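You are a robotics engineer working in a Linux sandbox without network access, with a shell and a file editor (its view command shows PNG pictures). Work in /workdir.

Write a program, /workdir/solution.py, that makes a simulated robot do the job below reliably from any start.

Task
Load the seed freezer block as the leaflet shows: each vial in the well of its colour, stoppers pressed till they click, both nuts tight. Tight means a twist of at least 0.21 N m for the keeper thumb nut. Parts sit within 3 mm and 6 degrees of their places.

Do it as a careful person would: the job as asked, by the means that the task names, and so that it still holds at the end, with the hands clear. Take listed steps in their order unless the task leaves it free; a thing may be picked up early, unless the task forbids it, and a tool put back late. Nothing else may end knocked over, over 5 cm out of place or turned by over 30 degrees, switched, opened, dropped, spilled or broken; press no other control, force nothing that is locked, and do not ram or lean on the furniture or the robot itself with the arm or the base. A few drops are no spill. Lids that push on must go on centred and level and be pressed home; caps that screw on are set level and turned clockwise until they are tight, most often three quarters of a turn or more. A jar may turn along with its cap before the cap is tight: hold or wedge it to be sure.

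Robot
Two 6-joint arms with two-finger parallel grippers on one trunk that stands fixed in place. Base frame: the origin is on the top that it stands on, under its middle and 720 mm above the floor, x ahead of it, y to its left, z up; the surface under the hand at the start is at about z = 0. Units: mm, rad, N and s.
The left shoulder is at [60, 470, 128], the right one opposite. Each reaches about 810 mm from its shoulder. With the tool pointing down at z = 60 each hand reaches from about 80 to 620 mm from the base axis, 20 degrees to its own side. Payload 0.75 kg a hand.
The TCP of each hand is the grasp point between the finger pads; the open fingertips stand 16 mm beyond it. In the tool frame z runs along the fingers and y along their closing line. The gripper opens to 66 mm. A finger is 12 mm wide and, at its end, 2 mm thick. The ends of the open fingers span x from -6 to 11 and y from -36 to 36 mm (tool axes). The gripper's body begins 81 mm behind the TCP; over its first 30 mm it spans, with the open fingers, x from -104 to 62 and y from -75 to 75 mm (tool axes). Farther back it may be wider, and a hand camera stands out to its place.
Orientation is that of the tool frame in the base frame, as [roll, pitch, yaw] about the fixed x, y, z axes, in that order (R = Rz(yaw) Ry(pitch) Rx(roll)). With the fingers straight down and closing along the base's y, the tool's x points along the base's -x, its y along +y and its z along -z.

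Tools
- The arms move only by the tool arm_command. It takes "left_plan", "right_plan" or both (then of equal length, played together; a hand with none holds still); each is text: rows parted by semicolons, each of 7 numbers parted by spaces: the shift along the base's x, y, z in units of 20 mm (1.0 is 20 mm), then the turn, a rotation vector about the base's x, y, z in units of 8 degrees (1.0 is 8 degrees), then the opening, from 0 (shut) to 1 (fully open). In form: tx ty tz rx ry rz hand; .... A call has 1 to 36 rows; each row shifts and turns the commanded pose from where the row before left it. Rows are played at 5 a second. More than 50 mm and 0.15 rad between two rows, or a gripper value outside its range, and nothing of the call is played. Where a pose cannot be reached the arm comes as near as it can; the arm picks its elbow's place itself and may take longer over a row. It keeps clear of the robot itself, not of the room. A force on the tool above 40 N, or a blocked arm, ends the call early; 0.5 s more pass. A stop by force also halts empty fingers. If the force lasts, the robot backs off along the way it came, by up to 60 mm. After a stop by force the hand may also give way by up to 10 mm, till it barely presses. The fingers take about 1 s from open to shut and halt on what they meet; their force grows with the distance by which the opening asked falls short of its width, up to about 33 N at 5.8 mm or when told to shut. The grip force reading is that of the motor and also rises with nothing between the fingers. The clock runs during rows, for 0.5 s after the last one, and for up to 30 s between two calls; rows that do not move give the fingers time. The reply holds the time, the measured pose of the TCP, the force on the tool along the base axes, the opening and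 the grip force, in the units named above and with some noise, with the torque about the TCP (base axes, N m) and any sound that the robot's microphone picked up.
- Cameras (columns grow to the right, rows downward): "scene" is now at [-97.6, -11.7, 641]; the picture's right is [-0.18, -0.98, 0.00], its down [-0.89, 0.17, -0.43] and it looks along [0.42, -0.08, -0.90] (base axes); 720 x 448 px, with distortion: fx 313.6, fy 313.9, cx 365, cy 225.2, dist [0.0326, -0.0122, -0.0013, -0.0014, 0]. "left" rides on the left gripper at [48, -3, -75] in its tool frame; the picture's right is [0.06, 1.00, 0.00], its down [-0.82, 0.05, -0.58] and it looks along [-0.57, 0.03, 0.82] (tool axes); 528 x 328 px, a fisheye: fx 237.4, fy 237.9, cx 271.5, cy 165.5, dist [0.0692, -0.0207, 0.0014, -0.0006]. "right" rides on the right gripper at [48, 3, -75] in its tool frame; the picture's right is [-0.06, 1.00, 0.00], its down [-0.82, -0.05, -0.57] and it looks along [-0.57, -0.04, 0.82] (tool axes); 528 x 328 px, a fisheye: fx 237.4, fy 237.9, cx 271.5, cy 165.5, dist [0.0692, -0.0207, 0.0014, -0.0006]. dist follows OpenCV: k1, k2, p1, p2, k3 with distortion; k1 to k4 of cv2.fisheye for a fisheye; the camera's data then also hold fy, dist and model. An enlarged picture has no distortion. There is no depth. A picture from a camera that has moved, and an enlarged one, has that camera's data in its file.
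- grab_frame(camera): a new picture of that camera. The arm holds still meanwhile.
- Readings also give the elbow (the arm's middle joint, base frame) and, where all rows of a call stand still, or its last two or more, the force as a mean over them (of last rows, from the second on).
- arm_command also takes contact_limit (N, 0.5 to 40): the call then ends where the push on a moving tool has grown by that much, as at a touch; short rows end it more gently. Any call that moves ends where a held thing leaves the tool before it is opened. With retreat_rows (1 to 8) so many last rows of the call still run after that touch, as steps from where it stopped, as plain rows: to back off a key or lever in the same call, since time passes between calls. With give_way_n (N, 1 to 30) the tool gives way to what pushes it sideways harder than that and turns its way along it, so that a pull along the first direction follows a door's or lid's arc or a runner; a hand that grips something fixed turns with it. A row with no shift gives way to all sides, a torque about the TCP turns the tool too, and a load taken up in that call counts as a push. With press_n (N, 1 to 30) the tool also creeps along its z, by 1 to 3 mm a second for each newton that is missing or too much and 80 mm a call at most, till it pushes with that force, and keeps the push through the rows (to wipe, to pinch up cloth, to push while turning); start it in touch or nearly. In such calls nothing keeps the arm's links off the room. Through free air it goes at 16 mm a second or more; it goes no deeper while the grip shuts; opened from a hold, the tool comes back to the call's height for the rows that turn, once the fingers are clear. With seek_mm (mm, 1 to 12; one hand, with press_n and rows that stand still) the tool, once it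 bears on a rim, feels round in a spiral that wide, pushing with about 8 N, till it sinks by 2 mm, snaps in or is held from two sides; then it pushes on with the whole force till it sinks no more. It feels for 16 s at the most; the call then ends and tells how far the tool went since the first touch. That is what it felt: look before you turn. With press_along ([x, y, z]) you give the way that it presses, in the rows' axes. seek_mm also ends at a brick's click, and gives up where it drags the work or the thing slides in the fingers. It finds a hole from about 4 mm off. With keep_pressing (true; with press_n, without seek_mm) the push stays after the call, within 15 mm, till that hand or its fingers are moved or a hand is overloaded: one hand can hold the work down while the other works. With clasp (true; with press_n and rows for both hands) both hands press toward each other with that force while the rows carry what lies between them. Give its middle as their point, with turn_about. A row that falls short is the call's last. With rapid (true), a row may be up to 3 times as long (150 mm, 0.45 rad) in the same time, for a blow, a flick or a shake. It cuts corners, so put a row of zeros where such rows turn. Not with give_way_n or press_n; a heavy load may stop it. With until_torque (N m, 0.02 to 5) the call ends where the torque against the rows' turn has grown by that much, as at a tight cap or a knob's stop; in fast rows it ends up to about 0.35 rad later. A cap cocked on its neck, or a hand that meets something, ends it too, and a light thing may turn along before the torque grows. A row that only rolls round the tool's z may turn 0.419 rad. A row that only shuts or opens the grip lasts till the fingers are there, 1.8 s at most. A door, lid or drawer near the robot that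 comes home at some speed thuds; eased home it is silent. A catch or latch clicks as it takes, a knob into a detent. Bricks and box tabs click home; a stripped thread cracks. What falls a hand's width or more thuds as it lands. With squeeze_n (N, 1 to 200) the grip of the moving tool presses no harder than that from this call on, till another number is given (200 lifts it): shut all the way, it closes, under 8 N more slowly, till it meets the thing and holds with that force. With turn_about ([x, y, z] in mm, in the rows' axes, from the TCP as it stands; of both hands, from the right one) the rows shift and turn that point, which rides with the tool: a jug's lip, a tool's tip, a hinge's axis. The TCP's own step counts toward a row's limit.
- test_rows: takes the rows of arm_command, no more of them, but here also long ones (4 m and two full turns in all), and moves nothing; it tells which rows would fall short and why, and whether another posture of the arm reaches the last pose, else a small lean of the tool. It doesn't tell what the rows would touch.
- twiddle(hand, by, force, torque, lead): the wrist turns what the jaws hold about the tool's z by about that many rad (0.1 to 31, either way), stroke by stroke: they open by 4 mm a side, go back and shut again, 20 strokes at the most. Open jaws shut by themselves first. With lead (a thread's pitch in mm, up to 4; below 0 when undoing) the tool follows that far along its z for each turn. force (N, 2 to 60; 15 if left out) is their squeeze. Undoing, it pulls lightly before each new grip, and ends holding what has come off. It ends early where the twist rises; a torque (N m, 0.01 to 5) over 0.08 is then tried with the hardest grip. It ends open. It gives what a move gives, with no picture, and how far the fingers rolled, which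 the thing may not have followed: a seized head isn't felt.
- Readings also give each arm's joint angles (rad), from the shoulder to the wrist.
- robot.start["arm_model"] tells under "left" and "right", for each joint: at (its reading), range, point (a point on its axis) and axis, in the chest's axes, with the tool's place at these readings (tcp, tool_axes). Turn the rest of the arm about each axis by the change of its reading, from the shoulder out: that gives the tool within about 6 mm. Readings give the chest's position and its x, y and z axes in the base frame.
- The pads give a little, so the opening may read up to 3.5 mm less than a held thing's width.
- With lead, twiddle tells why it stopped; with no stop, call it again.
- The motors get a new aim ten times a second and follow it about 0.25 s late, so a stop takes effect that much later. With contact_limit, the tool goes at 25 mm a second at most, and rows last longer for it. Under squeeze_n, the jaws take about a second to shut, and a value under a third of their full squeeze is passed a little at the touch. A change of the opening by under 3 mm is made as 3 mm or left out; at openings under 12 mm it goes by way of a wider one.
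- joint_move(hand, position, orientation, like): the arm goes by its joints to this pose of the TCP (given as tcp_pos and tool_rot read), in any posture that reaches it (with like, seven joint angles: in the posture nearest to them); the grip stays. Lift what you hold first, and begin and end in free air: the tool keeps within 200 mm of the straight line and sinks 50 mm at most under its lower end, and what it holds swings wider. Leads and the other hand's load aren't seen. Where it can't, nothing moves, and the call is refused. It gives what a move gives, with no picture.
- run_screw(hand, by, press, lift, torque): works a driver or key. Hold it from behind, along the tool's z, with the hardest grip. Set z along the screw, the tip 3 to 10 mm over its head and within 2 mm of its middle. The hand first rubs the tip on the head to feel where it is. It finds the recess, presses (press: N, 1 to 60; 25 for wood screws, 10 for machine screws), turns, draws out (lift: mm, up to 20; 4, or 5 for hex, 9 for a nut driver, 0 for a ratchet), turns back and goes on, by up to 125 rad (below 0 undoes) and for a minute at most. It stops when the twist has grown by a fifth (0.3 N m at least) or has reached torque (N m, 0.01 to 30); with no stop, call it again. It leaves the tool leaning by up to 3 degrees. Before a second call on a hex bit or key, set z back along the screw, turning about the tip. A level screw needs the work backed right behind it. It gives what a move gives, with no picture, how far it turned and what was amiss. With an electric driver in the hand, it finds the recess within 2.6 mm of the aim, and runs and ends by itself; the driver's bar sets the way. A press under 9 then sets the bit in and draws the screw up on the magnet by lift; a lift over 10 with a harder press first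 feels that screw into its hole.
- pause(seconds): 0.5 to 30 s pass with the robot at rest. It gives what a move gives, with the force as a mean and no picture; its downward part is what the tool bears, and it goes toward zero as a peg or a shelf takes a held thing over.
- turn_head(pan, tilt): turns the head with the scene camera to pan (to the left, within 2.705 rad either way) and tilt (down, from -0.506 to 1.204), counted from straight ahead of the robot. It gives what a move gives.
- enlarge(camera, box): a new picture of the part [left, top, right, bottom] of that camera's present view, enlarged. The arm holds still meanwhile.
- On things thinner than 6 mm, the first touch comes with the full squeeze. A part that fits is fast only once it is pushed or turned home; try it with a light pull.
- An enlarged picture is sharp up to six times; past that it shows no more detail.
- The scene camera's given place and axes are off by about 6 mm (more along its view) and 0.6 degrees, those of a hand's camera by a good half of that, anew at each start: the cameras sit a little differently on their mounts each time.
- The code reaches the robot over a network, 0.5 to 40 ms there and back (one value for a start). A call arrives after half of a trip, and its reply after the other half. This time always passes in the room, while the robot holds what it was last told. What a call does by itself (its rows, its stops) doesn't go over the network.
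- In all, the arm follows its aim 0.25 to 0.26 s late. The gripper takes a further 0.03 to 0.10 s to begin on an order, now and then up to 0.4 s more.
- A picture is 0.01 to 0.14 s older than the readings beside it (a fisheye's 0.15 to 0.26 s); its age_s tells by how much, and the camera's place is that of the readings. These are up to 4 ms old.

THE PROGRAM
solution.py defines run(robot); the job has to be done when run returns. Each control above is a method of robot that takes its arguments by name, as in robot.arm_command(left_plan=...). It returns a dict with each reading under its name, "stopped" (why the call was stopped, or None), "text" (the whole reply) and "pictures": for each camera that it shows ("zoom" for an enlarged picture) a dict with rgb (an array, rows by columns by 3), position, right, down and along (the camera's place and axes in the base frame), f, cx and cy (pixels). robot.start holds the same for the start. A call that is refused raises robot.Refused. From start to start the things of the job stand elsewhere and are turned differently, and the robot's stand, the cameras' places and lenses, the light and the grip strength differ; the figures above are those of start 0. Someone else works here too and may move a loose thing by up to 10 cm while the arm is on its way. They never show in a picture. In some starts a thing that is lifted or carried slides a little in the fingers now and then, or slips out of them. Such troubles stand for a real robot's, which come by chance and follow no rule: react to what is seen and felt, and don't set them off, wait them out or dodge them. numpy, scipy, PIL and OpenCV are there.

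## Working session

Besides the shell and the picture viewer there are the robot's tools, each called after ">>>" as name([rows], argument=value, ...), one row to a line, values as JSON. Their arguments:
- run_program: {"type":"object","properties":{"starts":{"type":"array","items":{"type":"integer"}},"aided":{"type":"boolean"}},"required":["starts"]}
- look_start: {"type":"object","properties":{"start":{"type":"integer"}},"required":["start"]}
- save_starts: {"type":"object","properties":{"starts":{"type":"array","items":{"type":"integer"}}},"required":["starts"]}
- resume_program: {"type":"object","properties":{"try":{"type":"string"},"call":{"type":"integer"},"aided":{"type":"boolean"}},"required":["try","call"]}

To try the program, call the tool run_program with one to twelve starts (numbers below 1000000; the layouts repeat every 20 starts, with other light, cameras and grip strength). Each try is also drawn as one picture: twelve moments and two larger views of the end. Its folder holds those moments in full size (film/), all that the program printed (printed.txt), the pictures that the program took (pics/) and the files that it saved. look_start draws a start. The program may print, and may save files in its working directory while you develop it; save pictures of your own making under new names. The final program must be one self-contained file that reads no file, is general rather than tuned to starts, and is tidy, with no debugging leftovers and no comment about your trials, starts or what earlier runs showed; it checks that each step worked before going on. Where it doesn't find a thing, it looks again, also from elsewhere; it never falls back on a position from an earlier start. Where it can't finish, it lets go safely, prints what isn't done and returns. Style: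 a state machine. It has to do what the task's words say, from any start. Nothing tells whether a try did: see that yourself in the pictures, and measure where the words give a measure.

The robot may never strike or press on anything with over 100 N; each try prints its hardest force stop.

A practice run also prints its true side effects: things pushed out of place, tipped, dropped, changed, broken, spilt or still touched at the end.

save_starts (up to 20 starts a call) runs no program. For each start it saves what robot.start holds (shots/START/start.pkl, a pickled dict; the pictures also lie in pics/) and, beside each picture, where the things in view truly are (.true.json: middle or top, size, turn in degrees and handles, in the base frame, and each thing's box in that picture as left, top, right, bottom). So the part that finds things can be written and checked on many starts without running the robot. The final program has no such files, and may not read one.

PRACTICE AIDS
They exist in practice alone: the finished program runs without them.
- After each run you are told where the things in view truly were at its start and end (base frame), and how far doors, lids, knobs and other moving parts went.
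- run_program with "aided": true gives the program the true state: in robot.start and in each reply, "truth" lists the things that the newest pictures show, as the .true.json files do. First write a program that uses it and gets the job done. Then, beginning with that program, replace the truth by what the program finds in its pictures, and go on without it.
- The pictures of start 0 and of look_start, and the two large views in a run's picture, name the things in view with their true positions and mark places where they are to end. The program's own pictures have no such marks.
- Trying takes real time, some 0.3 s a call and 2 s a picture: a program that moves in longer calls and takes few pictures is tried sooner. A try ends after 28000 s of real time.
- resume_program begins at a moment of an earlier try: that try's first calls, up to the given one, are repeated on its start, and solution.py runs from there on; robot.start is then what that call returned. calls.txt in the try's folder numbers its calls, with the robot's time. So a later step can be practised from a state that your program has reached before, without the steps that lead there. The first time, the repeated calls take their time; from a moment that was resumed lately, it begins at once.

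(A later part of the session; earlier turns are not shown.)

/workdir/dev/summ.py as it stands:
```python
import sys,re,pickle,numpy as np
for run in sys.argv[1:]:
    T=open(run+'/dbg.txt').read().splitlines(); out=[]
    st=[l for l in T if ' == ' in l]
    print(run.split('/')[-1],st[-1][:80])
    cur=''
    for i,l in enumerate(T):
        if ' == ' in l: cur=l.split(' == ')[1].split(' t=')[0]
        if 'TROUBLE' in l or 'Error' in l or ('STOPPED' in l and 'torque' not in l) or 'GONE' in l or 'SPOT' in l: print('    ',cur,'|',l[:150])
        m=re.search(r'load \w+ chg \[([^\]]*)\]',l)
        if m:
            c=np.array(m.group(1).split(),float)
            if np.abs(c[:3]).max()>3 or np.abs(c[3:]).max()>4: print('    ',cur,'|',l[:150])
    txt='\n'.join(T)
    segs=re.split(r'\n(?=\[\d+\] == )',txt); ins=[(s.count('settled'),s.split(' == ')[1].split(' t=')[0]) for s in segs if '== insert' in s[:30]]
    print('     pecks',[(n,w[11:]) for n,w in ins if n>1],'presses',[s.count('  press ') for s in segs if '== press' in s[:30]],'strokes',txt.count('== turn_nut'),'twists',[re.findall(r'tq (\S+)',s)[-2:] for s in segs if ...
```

>>> run_program(starts=[112,113,114,115,116,117,118,119,120,121,122,124], aided=false)

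```text
start 112: the program ran to its end; ended at 1284 s after 796 calls; force stops 0; side effects: none; picture: runs/046_start112/film.png
truly, at the start (base frame, mm): seed freezer block middle [378.0, -23.0, 50.0], turned -96.0 degrees; seed vial middle [459.0, 322.0, 31.0], turned -106.0 degrees; seed vial middle [463.0, 167.0, 31.0], turned 41.0 degrees; seed vial middle [478.0, -124.0, 31.0], turned 83.0 degrees; seed vial middle [169.0, 92.0, 31.0], turned -142.0 degrees; seed vial middle [253.0, -127.0, 31.0], turned -77.0 degrees; seed vial middle [457.0, 224.0, 31.0], turned 146.0 degrees; seed vial middle [253.0, 141.0, 31.0], turned -70.0 degrees; silica gel cartridge middle [384.0, 412.0, 36.0], turned -82.0 degrees; keeper plate middle [521.0, -302.0, 12.0], turned -92.0 degrees; stopper middle [216.0, -376.0, 10.0], turned -9.0 degrees; stopper middle [429.0, -223.0, 10.0], turned 106.0 degrees; stopper middle [146.0, -27.0, 10.0], turned 158.0 degrees; stopper middle [302.0, -301.0, 10.0], turned -102.0 degrees; stopper middle [508.0, -78.0, 10.0], turned 141.0 degrees; stopper middle [185.0, -131.0, 10.0], turned -84.0 degrees
truly, at the end (base frame, mm): seed freezer block middle [377.0, -22.0, 50.0], turned -96.0 degrees; seed vial middle [361.0, 48.0, 41.0], turned -60.0 degrees; seed vial middle [356.0, 3.0, 41.0], turned -25.0 degrees; seed vial middle [351.0, -43.0, 41.0], turned 85.0 degrees; seed vial middle [347.0, -89.0, 41.0], turned 77.0 degrees; seed vial middle [409.0, 43.0, 41.0], turned -83.0 degrees; seed vial middle [404.0, -2.0, 41.0], turned 117.0 degrees; seed vial middle [399.0, -48.0, 41.0], turned -92.0 degrees; silica gel cartridge middle [395.0, -94.0, 47.0], turned 10.0 degrees; keeper plate middle [376.0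, -23.0, 96.0], turned -96.0 degrees; stopper middle [351.0, -43.0, 74.0], turned 16.0 degrees; stopper middle [404.0, -2.0, 74.0], turned 123.0 degrees; stopper middle [361.0, 48.0, 74.0], turned 153.0 degrees; stopper middle [356.0, 3.0, 74.0], turned -79.0 degrees; stopper middle [347.0, -89.0, 74.0], turned 145.0 degrees; stopper middle [399.0, -48.0, 74.0], turned -106.0 degrees
The block is loaded.

start 113: the program ran to its end; ended at 1287 s after 814 calls; force stops 0; side effects: none; picture: runs/046_start113/film.png
truly, at the start (base frame, mm): seed freezer block middle [312.0, 41.0, 50.0], turned -86.0 degrees; seed vial middle [419.0, 248.0, 31.0], turned 99.0 degrees; seed vial middle [419.0, 97.0, 31.0], turned 37.0 degrees; seed vial middle [320.0, 422.0, 31.0], turned 40.0 degrees; seed vial middle [272.0, 468.0, 31.0], turned 20.0 degrees; seed vial middle [215.0, -205.0, 31.0], turned -83.0 degrees; seed vial middle [501.0, 14.0, 31.0], turned 9.0 degrees; seed vial middle [80.0, 58.0, 31.0], turned 139.0 degrees; silica gel cartridge middle [505.0, 317.0, 36.0], turned 173.0 degrees; keeper plate middle [453.0, -334.0, 12.0], turned 21.0 degrees; stopper middle [294.0, -159.0, 10.0], turned 146.0 degrees; stopper middle [195.0, 102.0, 10.0], turned 112.0 degrees; stopper middle [362.0, -127.0, 10.0], turned 116.0 degrees; stopper middle [145.0, 79.0, 10.0], turned 98.0 degrees; stopper middle [462.0, -143.0, 10.0], turned -81.0 degrees; stopper middle [478.0, -68.0, 10.0], turned 141.0 degrees
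truly, at the end (base frame, mm): seed freezer block middle [312.0, 41.0, 50.0], turned -86.0 degrees; seed vial middle [283.0, 108.0, 41.0], turned -8.0 degrees; seed vial middle [286.0, 62.0, 41.0], turned 71.0 degrees; seed vial middle [289.0, 16.0, 41.0], turned -2.0 degrees; seed vial middle [292.0, -30.0, 41.0], turned -44.0 degrees; seed vial middle [331.0, 111.0, 41.0], turned 64.0 degrees; seed vial middle [338.0, 20.0, 41.0], turned 172.0 degrees; silica gel cartridge middle [341.0, -27.0, 46.0], turned 123.0 degrees; keeper plate middle [311.0, 40.0, 96.0], turned 94.0 degrees; stopper middle [286.0, 62.0, 74.0], turned 157.0 degrees; stopper middle [331.0, 111.0, 74.0], turned 129.0 degrees; stopper middle [283.0, 108.0, 74.0], turned 136.0 degrees; stopper middle [334.0, 65.0, 74.0], turned 92.0 degrees; stopper middle [289.0, 16.0, 74.0], turned -55.0 degrees; stopper middle [338.0, 20.0, 74.0], turned 164.0 degrees; stopper middle [292.0, -30.0, 74.0], turned 54.0 degrees
While fitting the orange vial's stopper: the stopper isn't where it was
The block is loaded.

start 114: the program ran to its end; ended at 1362 s after 894 calls; force stops 0; side effects: none; picture: runs/046_start114/film.png
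truly, at the start (base frame, mm): seed freezer block middle [344.0, 10.0, 50.0], turned -13.0 degrees; seed vial middle [263.0, 152.0, 31.0], turned 139.0 degrees; seed vial middle [113.0, 125.0, 31.0], turned 144.0 degrees; seed vial middle [143.0, 351.0, 31.0], turned -86.0 degrees; seed vial middle [464.0, 304.0, 31.0], turned -54.0 degrees; seed vial middle [176.0, 140.0, 31.0], turned 103.0 degrees; seed vial middle [330.0, 136.0, 31.0], turned -131.0 degrees; seed vial middle [411.0, 382.0, 31.0], turned 18.0 degrees; silica gel cartridge middle [434.0, 132.0, 36.0], turned 70.0 degrees; keeper plate middle [505.0, -231.0, 12.0], turned 82.0 degrees; stopper middle [135.0, -163.0, 10.0], turned -94.0 degrees; stopper middle [272.0, -223.0, 10.0], turned 16.0 degrees; stopper middle [367.0, -257.0, 10.0], turned -134.0 degrees; stopper middle [333.0, -156.0, 10.0], turned 107.0 degrees; stopper middle [159.0, -287.0, 10.0], turned -119.0 degrees; stopper middle [245.0, -318.0, 10.0], turned 115.0 degrees
truly, at the end (base frame, mm): seed freezer block middle [344.0, 9.0, 50.0], turned -14.0 degrees; seed vial middle [271.0, 3.0, 41.0], turned 110.0 degrees; seed vial middle [316.0, -8.0, 41.0], turned -171.0 degrees; seed vial middle [361.0, -19.0, 41.0], turned 43.0 degrees; seed vial middle [405.0, -31.0, 41.0], turned -37.0 degrees; seed vial middle [284.0, 49.0, 41.0], turned 148.0 degrees; seed vial middle [328.0, 38.0, 41.0], turned -137.0 degrees; seed vial middle [373.0, 27.0, 41.0], turned -27.0 degrees; silica gel cartridge middle [417.0, 15.0, 47.0], turned 63.0 degrees; keeper plate middle [343.0, 8.0, 96.0], turned -14.0 degrees; stopper middle [271.0, 3.0, 74.0], turned -109.0 degrees; stopper middle [405.0, -31.0, 74.0], turned 16.0 degrees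; stopper middle [373.0, 27.0, 74.0], turned -104.0 degrees; stopper middle [328.0, 38.0, 74.0], turned 130.0 degrees; stopper middle [361.0, -19.0, 74.0], turned -119.0 degrees; stopper middle [316.0, -8.0, 74.0], turned 145.0 degrees
The block is loaded.

start 115: the program ran to its end; ended at 1513 s after 1007 calls; force stops 0; side effects: none; picture: runs/046_start115/film.png
truly, at the start (base frame, mm): seed freezer block middle [375.0, -22.0, 50.0], turned 0.0 degrees; seed vial middle [424.0, 324.0, 31.0], turned 131.0 degrees; seed vial middle [388.0, 142.0, 31.0], turned -123.0 degrees; seed vial middle [477.0, 113.0, 31.0], turned 7.0 degrees; seed vial middle [472.0, 328.0, 31.0], turned -166.0 degrees; seed vial middle [480.0, 68.0, 31.0], turned 1.0 degrees; seed vial middle [309.0, 433.0, 31.0], turned -100.0 degrees; seed vial middle [156.0, 40.0, 31.0], turned 43.0 degrees; silica gel cartridge middle [371.0, 81.0, 36.0], turned 92.0 degrees; keeper plate middle [496.0, -288.0, 12.0], turned 5.0 degrees; stopper middle [123.0, -63.0, 10.0], turned 31.0 degrees; stopper middle [118.0, -113.0, 10.0], turned 174.0 degrees; stopper middle [337.0, -180.0, 10.0], turned 134.0 degrees; stopper middle [305.0, -370.0, 10.0], turned 72.0 degrees; stopper middle [337.0, 129.0, 10.0], turned 61.0 degrees; stopper middle [463.0, -181.0, 10.0], turned 33.0 degrees
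truly, at the end (base frame, mm): seed freezer block middle [375.0, -28.0, 50.0], turned -2.0 degrees; seed vial middle [305.0, -49.0, 41.0], turned 82.0 degrees; seed vial middle [351.0, -52.0, 41.0], turned -170.0 degrees; seed vial middle [397.0, -53.0, 41.0], turned -48.0 degrees; seed vial middle [443.0, -56.0, 41.0], turned 94.0 degrees; seed vial middle [307.0, -2.0, 41.0], turned -35.0 degrees; seed vial middle [353.0, -3.0, 41.0], turned -104.0 degrees; seed vial middle [399.0, -5.0, 41.0], turned -17.0 degrees; silica gel cartridge middle [445.0, -8.0, 46.0], turned 114.0 degrees; keeper plate middle [374.0, -29.0, 96.0], turned -2.0 degrees; stopper middle [443.0, -56.0, 74.0], turned -16.0 degrees; stopper middle [305.0, -49.0, 74.0], turned 156.0 degrees; stopper middle [353.0, -3.0, 74.0], turned 131.0 degrees; stopper middle [397.0, -53.0, 74.0], turned 78.0 degrees; stopper middle [307.0, -2.0, 74.0], turned 45.0 degrees; stopper middle [399.0, -5.0, 74.0], turned 37.0 degrees
The block is loaded.

start 116: the program ran to its end; ended at 1240 s after 745 calls; force stops 0; side effects: none; picture: runs/046_start116/film.png
truly, at the start (base frame, mm): seed freezer block middle [164.0, 9.0, 50.0], turned -91.0 degrees; seed vial middle [342.0, -103.0, 31.0], turned 54.0 degrees; seed vial middle [469.0, 279.0, 31.0], turned -75.0 degrees; seed vial middle [445.0, 343.0, 31.0], turned -32.0 degrees; seed vial middle [437.0, 171.0, 31.0], turned 89.0 degrees; seed vial middle [391.0, 167.0, 31.0], turned 142.0 degrees; seed vial middle [460.0, 122.0, 31.0], turned 129.0 degrees; seed vial middle [393.0, 261.0, 31.0], turned -16.0 degrees; silica gel cartridge middle [437.0, 410.0, 36.0], turned -65.0 degrees; keeper plate middle [455.0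, -320.0, 12.0], turned -90.0 degrees; stopper middle [190.0, -359.0, 10.0], turned 163.0 degrees; stopper middle [296.0, -228.0, 10.0], turned 168.0 degrees; stopper middle [303.0, -273.0, 10.0], turned -180.0 degrees; stopper middle [353.0, -234.0, 10.0], turned 104.0 degrees; stopper middle [243.0, -363.0, 10.0], turned -74.0 degrees; stopper middle [297.0, -402.0, 10.0], turned -93.0 degrees
truly, at the end (base frame, mm): seed freezer block middle [164.0, 9.0, 50.0], turned -91.0 degrees; seed vial middle [141.0, 78.0, 41.0], turned 46.0 degrees; seed vial middle [140.0, 32.0, 41.0], turned 51.0 degrees; seed vial middle [140.0, -15.0, 41.0], turned -145.0 degrees; seed vial middle [139.0, -60.0, 41.0], turned 51.0 degrees; seed vial middle [189.0, 78.0, 41.0], turned 110.0 degrees; seed vial middle [188.0, 31.0, 41.0], turned 98.0 degrees; seed vial middle [188.0, -14.0, 41.0], turned -63.0 degrees; silica gel cartridge middle [187.0, -61.0, 46.0], turned -126.0 degrees; keeper plate middle [165.0, 9.0, 96.0], turned -91.0 degrees; stopper middle [140.0, -15.0, 74.0], turned -159.0 degrees; stopper middle [188.0, 31.0, 74.0], turned -162.0 degrees; stopper middle [188.0, -14.0, 74.0], turned -132.0 degrees; stopper middle [189.0, 78.0, 74.0], turned 141.0 degrees; stopper middle [141.0, 78.0, 74.0], turned -21.0 degrees; stopper middle [140.0, 32.0, 74.0], turned -26.0 degrees
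The block is loaded.

start 117: the program ran to its end; ended at 1199 s after 758 calls; force stops 0; side effects: none; picture: runs/046_start117/film.png
truly, at the start (base frame, mm): seed freezer block middle [263.0, 54.0, 50.0], turned -94.0 degrees; seed vial middle [284.0, 313.0, 37.0], turned -132.0 degrees; seed vial middle [468.0, 224.0, 31.0], turned 104.0 degrees; seed vial middle [109.0, 303.0, 31.0], turned 22.0 degrees; seed vial middle [188.0, 333.0, 31.0], turned 17.0 degrees; seed vial middle [461.0, 361.0, 31.0], turned -156.0 degrees; seed vial middle [440.0, -66.0, 31.0], turned -31.0 degrees; seed vial middle [403.0, 81.0, 31.0], turned -50.0 degrees; silica gel cartridge middle [406.0, 134.0, 36.0], turned -167.0 degrees; keeper plate middle [477.0, -346.0, 12.0], turned 92.0 degrees; stopper middle [112.0, 49.0, 10.0], turned -67.0 degrees; stopper middle [306.0, -229.0, 10.0], turned 21.0 degrees; stopper middle [317.0, -141.0, 10.0], turned -11.0 degrees; stopper middle [488.0, 125.0, 10.0], turned 1.0 degrees; stopper middle [98.0, -20.0, 10.0], turned 141.0 degrees; stopper middle [452.0, -16.0, 10.0], turned 130.0 degrees
truly, at the end (base frame, mm): seed freezer block middle [263.0, 54.0, 50.0], turned -94.0 degrees; seed vial middle [244.0, 125.0, 41.0], turned -69.0 degrees; seed vial middle [240.0, 79.0, 41.0], turned 11.0 degrees; seed vial middle [237.0, 34.0, 41.0], turned 24.0 degrees; seed vial middle [234.0, -13.0, 41.0], turned -2.0 degrees; seed vial middle [291.0, 121.0, 41.0], turned 161.0 degrees; seed vial middle [288.0, 76.0, 41.0], turned -4.0 degrees; seed vial middle [285.0, 30.0, 41.0], turned -60.0 degrees; silica gel cartridge middle [282.0, -16.0, 46.0], turned 165.0 degrees; keeper plate middle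 [263.0, 53.0, 96.0], turned 86.0 degrees; stopper middle [291.0, 121.0, 74.0], turned -41.0 degrees; stopper middle [237.0, 34.0, 74.0], turned 46.0 degrees; stopper middle [285.0, 30.0, 74.0], turned 7.0 degrees; stopper middle [244.0, 125.0, 74.0], turned -26.0 degrees; stopper middle [240.0, 79.0, 74.0], turned 122.0 degrees; stopper middle [234.0, -13.0, 74.0], turned 148.0 degrees
The block is loaded.

start 118: the program ran to its end; ended at 1321 s after 832 calls; force stops 0; side effects: none; picture: runs/046_start118/film.png
truly, at the start (base frame, mm): seed freezer block middle [150.0, -29.0, 50.0], turned -84.0 degrees; seed vial middle [336.0, 179.0, 31.0], turned -138.0 degrees; seed vial middle [138.0, 315.0, 31.0], turned -148.0 degrees; seed vial middle [488.0, 413.0, 31.0], turned 43.0 degrees; seed vial middle [387.0, 410.0, 31.0], turned 162.0 degrees; seed vial middle [454.0, 21.0, 31.0], turned 77.0 degrees; seed vial middle [535.0, 245.0, 31.0], turned -97.0 degrees; seed vial middle [275.0, -18.0, 31.0], turned -127.0 degrees; silica gel cartridge middle [352.0, 61.0, 36.0], turned 17.0 degrees; keeper plate middle [446.0, -206.0, 12.0], turned 101.0 degrees; stopper middle [287.0, -94.0, 10.0], turned -81.0 degrees; stopper middle [100.0, -239.0, 10.0], turned 36.0 degrees; stopper middle [66.0, -305.0, 10.0], turned 114.0 degrees; stopper middle [329.0, -18.0, 10.0], turned 64.0 degrees; stopper middle [258.0, -339.0, 10.0], turned -97.0 degrees; stopper middle [379.0, -40.0, 10.0], turned -106.0 degrees
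truly, at the end (base frame, mm): seed freezer block middle [149.0, -29.0, 50.0], turned -85.0 degrees; seed vial middle [119.0, 37.0, 41.0], turned -51.0 degrees; seed vial middle [124.0, -8.0, 41.0], turned -151.0 degrees; seed vial middle [128.0, -54.0, 41.0], turned -20.0 degrees; seed vial middle [132.0, -100.0, 41.0], turned 122.0 degrees; seed vial middle [167.0, 42.0, 41.0], turned 41.0 degrees; seed vial middle [172.0, -4.0, 41.0], turned 117.0 degrees; seed vial middle [175.0, -50.0, 41.0], turned -116.0 degrees; silica gel cartridge middle [180.0, -96.0, 46.0], turned -6.0 degrees; keeper plate middle [150.0, -30.0, 96.0], turned 96.0 degrees; stopper middle [167.0, 42.0, 74.0], turned -53.0 degrees; stopper middle [175.0, -50.0, 74.0], turned 35.0 degrees; stopper middle [124.0, -8.0, 74.0], turned 104.0 degrees; stopper middle [172.0, -4.0, 74.0], turned 84.0 degrees; stopper middle [128.0, -54.0, 74.0], turned -53.0 degrees; stopper middle [132.0, -100.0, 74.0], turned -86.0 degrees
While fitting the purple vial's stopper: the stopper isn't where it was
The block is loaded.

start 119: the program ran to its end; ended at 1228 s after 773 calls; force stops 0; side effects: none; picture: runs/046_start119/film.png
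truly, at the start (base frame, mm): seed freezer block middle [330.0, 130.0, 50.0], turned -90.0 degrees; seed vial middle [545.0, 91.0, 31.0], turned 43.0 degrees; seed vial middle [211.0, 257.0, 31.0], turned 76.0 degrees; seed vial middle [539.0, 258.0, 31.0], turned 111.0 degrees; seed vial middle [516.0, 141.0, 31.0], turned 76.0 degrees; seed vial middle [240.0, -1.0, 31.0], turned 138.0 degrees; seed vial middle [153.0, 83.0, 31.0], turned -40.0 degrees; seed vial middle [418.0, 349.0, 31.0], turned 49.0 degrees; silica gel cartridge middle [430.0, 419.0, 36.0], turned 171.0 degrees; keeper plate middle [497.0, -151.0, 12.0], turned -84.0 degrees; stopper middle [426.0, 168.0, 10.0], turned 177.0 degrees; stopper middle [263.0, -118.0, 10.0], turned 116.0 degrees; stopper middle [184.0, -94.0, 10.0], turned 28.0 degrees; stopper middle [114.0, -226.0, 10.0], turned 93.0 degrees; stopper middle [132.0, 137.0, 10.0], turned 10.0 degrees; stopper middle [163.0, -15.0, 10.0], turned 89.0 degrees
truly, at the end (base frame, mm): seed freezer block middle [329.0, 130.0, 50.0], turned -90.0 degrees; seed vial middle [306.0, 199.0, 41.0], turned 126.0 degrees; seed vial middle [304.0, 154.0, 41.0], turned -13.0 degrees; seed vial middle [305.0, 107.0, 41.0], turned 148.0 degrees; seed vial middle [304.0, 62.0, 41.0], turned -80.0 degrees; seed vial middle [354.0, 199.0, 41.0], turned 169.0 degrees; seed vial middle [353.0, 153.0, 41.0], turned -26.0 degrees; seed vial middle [353.0, 107.0, 41.0], turned 19.0 degrees; silica gel cartridge middle [352.0, 61.0, 46.0], turned 104.0 degrees; keeper plate middle [328.0, 130.0, 96.0], turned -91.0 degrees; stopper middle [353.0, 107.0, 74.0], turned -168.0 degrees; stopper middle [305.0, 107.0, 74.0], turned 123.0 degrees;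 stopper middle [306.0, 199.0, 74.0], turned 66.0 degrees; stopper middle [304.0, 62.0, 74.0], turned 96.0 degrees; stopper middle [354.0, 199.0, 74.0], turned 49.0 degrees; stopper middle [353.0, 153.0, 74.0], turned 104.0 degrees
The block is loaded.

start 120: the program ran to its end; ended at 1271 s after 780 calls; force stops 0; side effects: none; picture: runs/046_start120/film.png
truly, at the start (base frame, mm): seed freezer block middle [317.0, -83.0, 50.0], turned 109.0 degrees; seed vial middle [486.0, -145.0, 31.0], turned -50.0 degrees; seed vial middle [318.0, 388.0, 31.0], turned -95.0 degrees; seed vial middle [548.0, 189.0, 31.0], turned -68.0 degrees; seed vial middle [198.0, 148.0, 31.0], turned -114.0 degrees; seed vial middle [420.0, 309.0, 31.0], turned 73.0 degrees; seed vial middle [459.0, -5.0, 31.0], turned -104.0 degrees; seed vial middle [137.0, 196.0, 31.0], turned 137.0 degrees; silica gel cartridge middle [472.0, 137.0, 36.0], turned 101.0 degrees; keeper plate middle [573.0, -390.0, 12.0], turned -150.0 degrees; stopper middle [207.0, -434.0, 10.0], turned 174.0 degrees; stopper middle [540.0, -147.0, 10.0], turned -80.0 degrees; stopper middle [251.0, -261.0, 10.0], turned 67.0 degrees; stopper middle [260.0, -351.0, 10.0], turned -11.0 degrees; stopper middle [389.0, -361.0, 10.0], turned -118.0 degrees; stopper middle [382.0, -272.0, 10.0], turned 165.0 degrees
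truly, at the end (base frame, mm): seed freezer block middle [317.0, -83.0, 50.0], turned 109.0 degrees; seed vial middle [362.0, -140.0, 41.0], turned -37.0 degrees; seed vial middle [347.0, -97.0, 41.0], turned -156.0 degrees; seed vial middle [332.0, -54.0, 41.0], turned -117.0 degrees; seed vial middle [317.0, -10.0, 41.0], turned -50.0 degrees; seed vial middle [316.0, -156.0, 41.0], turned 176.0 degrees; seed vial middle [302.0, -112.0, 41.0], turned 110.0 degrees; seed vial middle [287.0, -69.0, 41.0], turned 157.0 degrees; silica gel cartridge middle [272.0, -26.0, 47.0], turned 67.0 degrees; keeper plate middle [317.0, -84.0, 96.0], turned -71.0 degrees; stopper middle [332.0, -54.0, 74.0], turned -84.0 degrees; stopper middle [287.0, -69.0, 74.0], turned -36.0 degrees; stopper middle [316.0, -156.0, 74.0], turned 72.0 degrees; stopper middle [347.0, -97.0, 74.0], turned 15.0 degrees; stopper middle [362.0, -140.0, 74.0], turned -90.0 degrees; stopper middle [302.0, -112.0, 74.0], turned -168.0 degrees
The block is loaded.

start 121: the program ran to its end; ended at 1281 s after 813 calls; force stops 0; side effects: none; picture: runs/046_start121/film.png
truly, at the start (base frame, mm): seed freezer block middle [292.0, 41.0, 50.0], turned -79.0 degrees; seed vial middle [66.0, 309.0, 31.0], turned 163.0 degrees; seed vial middle [466.0, 238.0, 31.0], turned 131.0 degrees; seed vial middle [383.0, 329.0, 31.0], turned 84.0 degrees; seed vial middle [433.0, 141.0, 31.0], turned -2.0 degrees; seed vial middle [143.0, 160.0, 31.0], turned -109.0 degrees; seed vial middle [445.0, 187.0, 31.0], turned 68.0 degrees; seed vial middle [264.0, 487.0, 31.0], turned 171.0 degrees; silica gel cartridge middle [429.0, 66.0, 36.0], turned -144.0 degrees; keeper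 plate middle [431.0, -99.0, 12.0], turned 89.0 degrees; stopper middle [118.0, 72.0, 10.0], turned -9.0 degrees; stopper middle [289.0, -370.0, 10.0], turned 23.0 degrees; stopper middle [23.0, -311.0, 10.0], turned -18.0 degrees; stopper middle [289.0, -204.0, 10.0], turned -128.0 degrees; stopper middle [292.0, -307.0, 10.0], turned -174.0 degrees; stopper middle [129.0, -205.0, 10.0], turned 106.0 degrees
truly, at the end (base frame, mm): seed freezer block middle [290.0, 40.0, 50.0], turned -79.0 degrees; seed vial middle [254.0, 104.0, 41.0], turned 121.0 degrees; seed vial middle [263.0, 59.0, 41.0], turned 105.0 degrees; seed vial middle [271.0, 13.0, 41.0], turned 42.0 degrees; seed vial middle [280.0, -32.0, 41.0], turned 31.0 degrees; seed vial middle [301.0, 112.0, 41.0], turned -89.0 degrees; seed vial middle [310.0, 68.0, 41.0], turned 49.0 degrees; seed vial middle [318.0, 23.0, 41.0], turned 106.0 degrees; silica gel cartridge middle [327.0, -23.0, 46.0], turned -148.0 degrees; keeper plate middle [290.0, 39.0, 96.0], turned 101.0 degrees; stopper middle [301.0, 112.0, 74.0], turned 18.0 degrees; stopper middle [263.0, 59.0, 74.0], turned 86.0 degrees; stopper middle [280.0, -32.0, 74.0], turned -16.0 degrees; stopper middle [254.0, 104.0, 74.0], turned -124.0 degrees; stopper middle [271.0, 13.0, 74.0], turned -141.0 degrees; stopper middle [318.0, 23.0, 74.0], turned 96.0 degrees
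While fitting the green vial's stopper: the stopper isn't where it was
The block is loaded.

start 122: the program ran to its end; ended at 1312 s after 868 calls; force stops 0; side effects: none; picture: runs/046_start122/film.png
truly, at the start (base frame, mm): seed freezer block middle [379.0, 124.0, 50.0], turned 174.0 degrees; seed vial middle [202.0, 287.0, 31.0], turned 97.0 degrees; seed vial middle [379.0, 1.0, 31.0], turned -102.0 degrees; seed vial middle [583.0, 108.0, 31.0], turned -102.0 degrees; seed vial middle [517.0, 451.0, 31.0], turned -82.0 degrees; seed vial middle [469.0, 243.0, 31.0], turned -81.0 degrees; seed vial middle [629.0, 314.0, 31.0], turned -49.0 degrees; seed vial middle [557.0, 293.0, 31.0], turned -78.0 degrees; silica gel cartridge middle [556.0, 397.0, 36.0], turned 8.0 degrees; keeper plate middle [485.0, -216.0, 12.0], turned 74.0 degrees; stopper middle [462.0, -29.0, 10.0], turned -164.0 degrees; stopper middle [225.0, 13.0, 10.0], turned -127.0 degrees; stopper middle [143.0, 66.0, 10.0], turned -156.0 degrees; stopper middle [368.0, -138.0, 10.0], turned 166.0 degrees; stopper middle [235.0, -102.0, 10.0], turned 72.0 degrees; stopper middle [309.0, -155.0, 10.0], turned 146.0 degrees
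truly, at the end (base frame, mm): seed freezer block middle [379.0, 129.0, 50.0], turned 176.0 degrees; seed vial middle [449.0, 149.0, 41.0], turned 78.0 degrees; seed vial middle [404.0, 151.0, 41.0], turned -90.0 degrees; seed vial middle [358.0, 154.0, 41.0], turned -100.0 degrees; seed vial middle [311.0, 157.0, 41.0], turned 57.0 degrees; seed vial middle [447.0, 100.0, 41.0], turned -79.0 degrees; seed vial middle [400.0, 103.0, 41.0], turned -90.0 degrees; seed vial middle [355.0, 107.0, 41.0], turned -74.0 degrees; silica gel cartridge middle [309.0, 109.0, 47.0], turned -19.0 degrees; keeper plate middle [378.0, 129.0, 96.0], turned 176.0 degrees; stopper middle [400.0, 103.0, 74.0], turned -153.0 degrees; stopper middle [447.0, 100.0, 74.0], turned -87.0 degrees; stopper middle [355.0, 107.0, 74.0], turned -123.0 degrees; stopper middle [311.0, 157.0, 74.0], turned 42.0 degrees; stopper middle [449.0, 149.0, 74.0], turned 105.0 degrees; stopper middle [404.0, 151.0, 74.0], turned 157.0 degrees
The block is loaded.

start 124: the program ran to its end; ended at 1529 s after 981 calls; force stops 0; side effects: none; picture: runs/046_start124/film.png
truly, at the start (base frame, mm): seed freezer block middle [375.0, 76.0, 50.0], turned 172.0 degrees; seed vial middle [276.0, 424.0, 31.0], turned 120.0 degrees; seed vial middle [157.0, 88.0, 31.0], turned -83.0 degrees; seed vial middle [167.0, 245.0, 31.0], turned -173.0 degrees; seed vial middle [559.0, 122.0, 31.0], turned 15.0 degrees; seed vial middle [568.0, 223.0, 31.0], turned -105.0 degrees; seed vial middle [209.0, 82.0, 31.0], turned 33.0 degrees; seed vial middle [489.0, 253.0, 31.0], turned 0.0 degrees; silica gel cartridge middle [573.0, 282.0, 36.0], turned -164.0 degrees; keeper plate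 middle [559.0, -351.0, 12.0], turned 163.0 degrees; stopper middle [311.0, -285.0, 10.0], turned -115.0 degrees; stopper middle [230.0, -134.0, 10.0], turned -29.0 degrees; stopper middle [223.0, -77.0, 10.0], turned 143.0 degrees; stopper middle [329.0, -192.0, 10.0], turned 109.0 degrees; stopper middle [551.0, -86.0, 10.0], turned 38.0 degrees; stopper middle [455.0, -95.0, 10.0], turned 35.0 degrees
truly, at the end (base frame, mm): seed freezer block middle [375.0, 78.0, 50.0], turned 173.0 degrees; seed vial middle [446.0, 94.0, 41.0], turned 53.0 degrees; seed vial middle [401.0, 99.0, 41.0], turned -52.0 degrees; seed vial middle [355.0, 105.0, 41.0], turned -156.0 degrees; seed vial middle [310.0, 111.0, 41.0], turned -37.0 degrees; seed vial middle [440.0, 46.0, 41.0], turned -141.0 degrees; seed vial middle [395.0, 51.0, 41.0], turned 47.0 degrees; seed vial middle [349.0, 57.0, 41.0], turned -23.0 degrees; silica gel cartridge middle [303.0, 63.0, 46.0], turned 53.0 degrees; keeper plate middle [374.0, 79.0, 96.0], turned -7.0 degrees; stopper middle [310.0, 111.0, 74.0], turned 50.0 degrees; stopper middle [401.0, 99.0, 74.0], turned 2.0 degrees; stopper middle [395.0, 51.0, 74.0], turned 165.0 degrees; stopper middle [446.0, 94.0, 74.0], turned -100.0 degrees; stopper middle [355.0, 105.0, 74.0], turned 60.0 degrees; stopper middle [440.0, 46.0, 74.0], turned 42.0 degrees
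The block is loaded.
```

```bash
cd /workdir; python3 dev/summ.py runs/046_start* | cut -c1-210; ls runs/046_start115/film | tail -5
```

```text
046_start112 [795] == finish  t=1279 cpu 62 real 1539
     carry the green vial | [270]   load vial chg [-1.53  0.05  4.98  0.09 -2.39] grip pt [ 0.39 -0.19 -0.77] lean 2.5 z 130.4 0.87 111 w 22.3
     choose the second nut | [656]   plan left 6.7 tilt 0.42 [539.52  52.98   7.45] SPOT [198. -12.]
     pecks [(2, 'second nut')] presses [0, 2, 2, 2, 2, 0, 3] strokes 16 twists [['0.43', '0.48'], ['0.42', '0.43']]
046_start113 [812] == finish  t=1280 cpu 65 real 1552
     grasp the orange vial's stopper | [332] TROUBLE the stopper isn't where it was
     pecks [(3, 'second nut')] presses [0, 3, 2, 2, 1, 2, 1] strokes 16 twists [['0.40', '0.40'], ['0.38', '0.44']]
046_start114 [893] == finish  t=1357 cpu 65 real 1646
     pecks [] presses [0, 1, 1, 0, 1, 3, 0] strokes 30 twists [['0.49', '0.47'], ['0.39', '0.41']]
046_start115 [1006] == finish  t=1508 cpu 69 real 1854
     choose the green vial | [258]   plan left 4.6 tilt 0.00 [475.48 324.8   30.85] SPOT [150.  12.]
     pecks [] presses [2, 2, 0, 2, 2, 2, 3] strokes 33 twists [['0.40', '0.41'], ['0.39', '0.44']]
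046_start116 [744] == finish  t=1234 cpu 58 real 1471
     pecks [] presses [0, 3, 0, 2, 2, 2, 3] strokes 16 twists [['0.40', '0.40'], ['0.41', '0.43']]
046_start117 [756] == finish  t=1192 cpu 59 real 1445
     pecks [] presses [2, 2, 0, 3, 1, 3, 0] strokes 16 twists [['0.40', '0.42'], ['0.41', '0.41']]
046_start118 [831] == finish  t=1316 cpu 66 real 1586
     carry the red vial | [192]   load vial chg [ 0.03 -0.02 -3.25 -0.01  0.  ] grip pt [ 1.92 -0.33  7.37] lean 0.4 z 127.1 0.92 108 w 22.4
     grasp the purple vial's stopper | [301] TROUBLE the stopper isn't where it was
     choose the second nut | [694]   plan left 3.9 tilt -0.15 [202.25 460.83   7.41] SPOT [270. -12.]
     pecks [] presses [0, 0, 0, 3, 0, 3, 2] strokes 16 twists [['0.41', '0.57'], ['0.45', '0.47']]
046_start119 [772] == finish  t=1221 cpu 59 real 1477
     pecks [] presses [3, 2, 3, 2, 3, 2, 2] strokes 16 twists [['0.39', '0.52'], ['0.42', '0.42']]
046_start120 [778] == finish  t=1264 cpu 60 real 1540
     carry the green vial | [261]   load vial chg [-0.14  0.19 -3.36  0.25  0.06] grip pt [ 3.25 -0.26  7.96] lean 0.4 z 124.9 0.84 105 w 22.4
     carry the keeper plate | [510]   load plate chg [ 0.    0.02 -5.57  0.04 -0.03] grip pt [ 3.4  -0.07 13.89] lean 0.3 z 122.2 0.95 160 w 13.3
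     choose the first nut | [524]   plan left 3.5 tilt 0.15 [560.47 250.87   7.31] SPOT [150. -12.]
     pecks [] presses [0, 3, 2, 0, 3, 2, 2] strokes 16 twists [['0.49', '0.47'], ['0.40', '0.46']]
046_start121 [811] == finish  t=1275 cpu 63 real 1587
     grasp the green vial's stopper | [493] TROUBLE the stopper isn't where it was
     pecks [] presses [3, 2, 1, 0, 3, 2, 0] strokes 16 twists [['0.38', '0.39'], ['0.39', '0.44']]
046_start122 [866] == finish  t=1306 cpu 63 real 1579
     choose the keeper plate | [524]   plan right 3.1 tilt 0.00 [ 481.36 -216.14   11.05] SPOT [174. -36.]
     pecks [] presses [2, 2, 2, 2, 3, 2, 3] strokes 25 twists [['0.40', '0.46'], ['0.41', '0.38']]
046_start124 [979] == finish  t=1523 cpu 71 real 1858
     choose the keeper plate | [512]   plan left 14.7 tilt 0.52 [550.28  50.6    7.42] SPOT [150.  12.]
     choose the keeper plate | [535]   plan right 4.7 tilt 0.00 [ 560.92 -352.94   11.49] SPOT [150. -84.]
     pecks [(2, "green vial's stopper")] presses [0, 0, 2, 3, 2, 2, 1] strokes 30 twists [['0.48', '0.40'], ['0.41', '0.42']]
07_726s.png
08_853s.png
09_1066s.png
10_1249s.png
11_1513s.png
```

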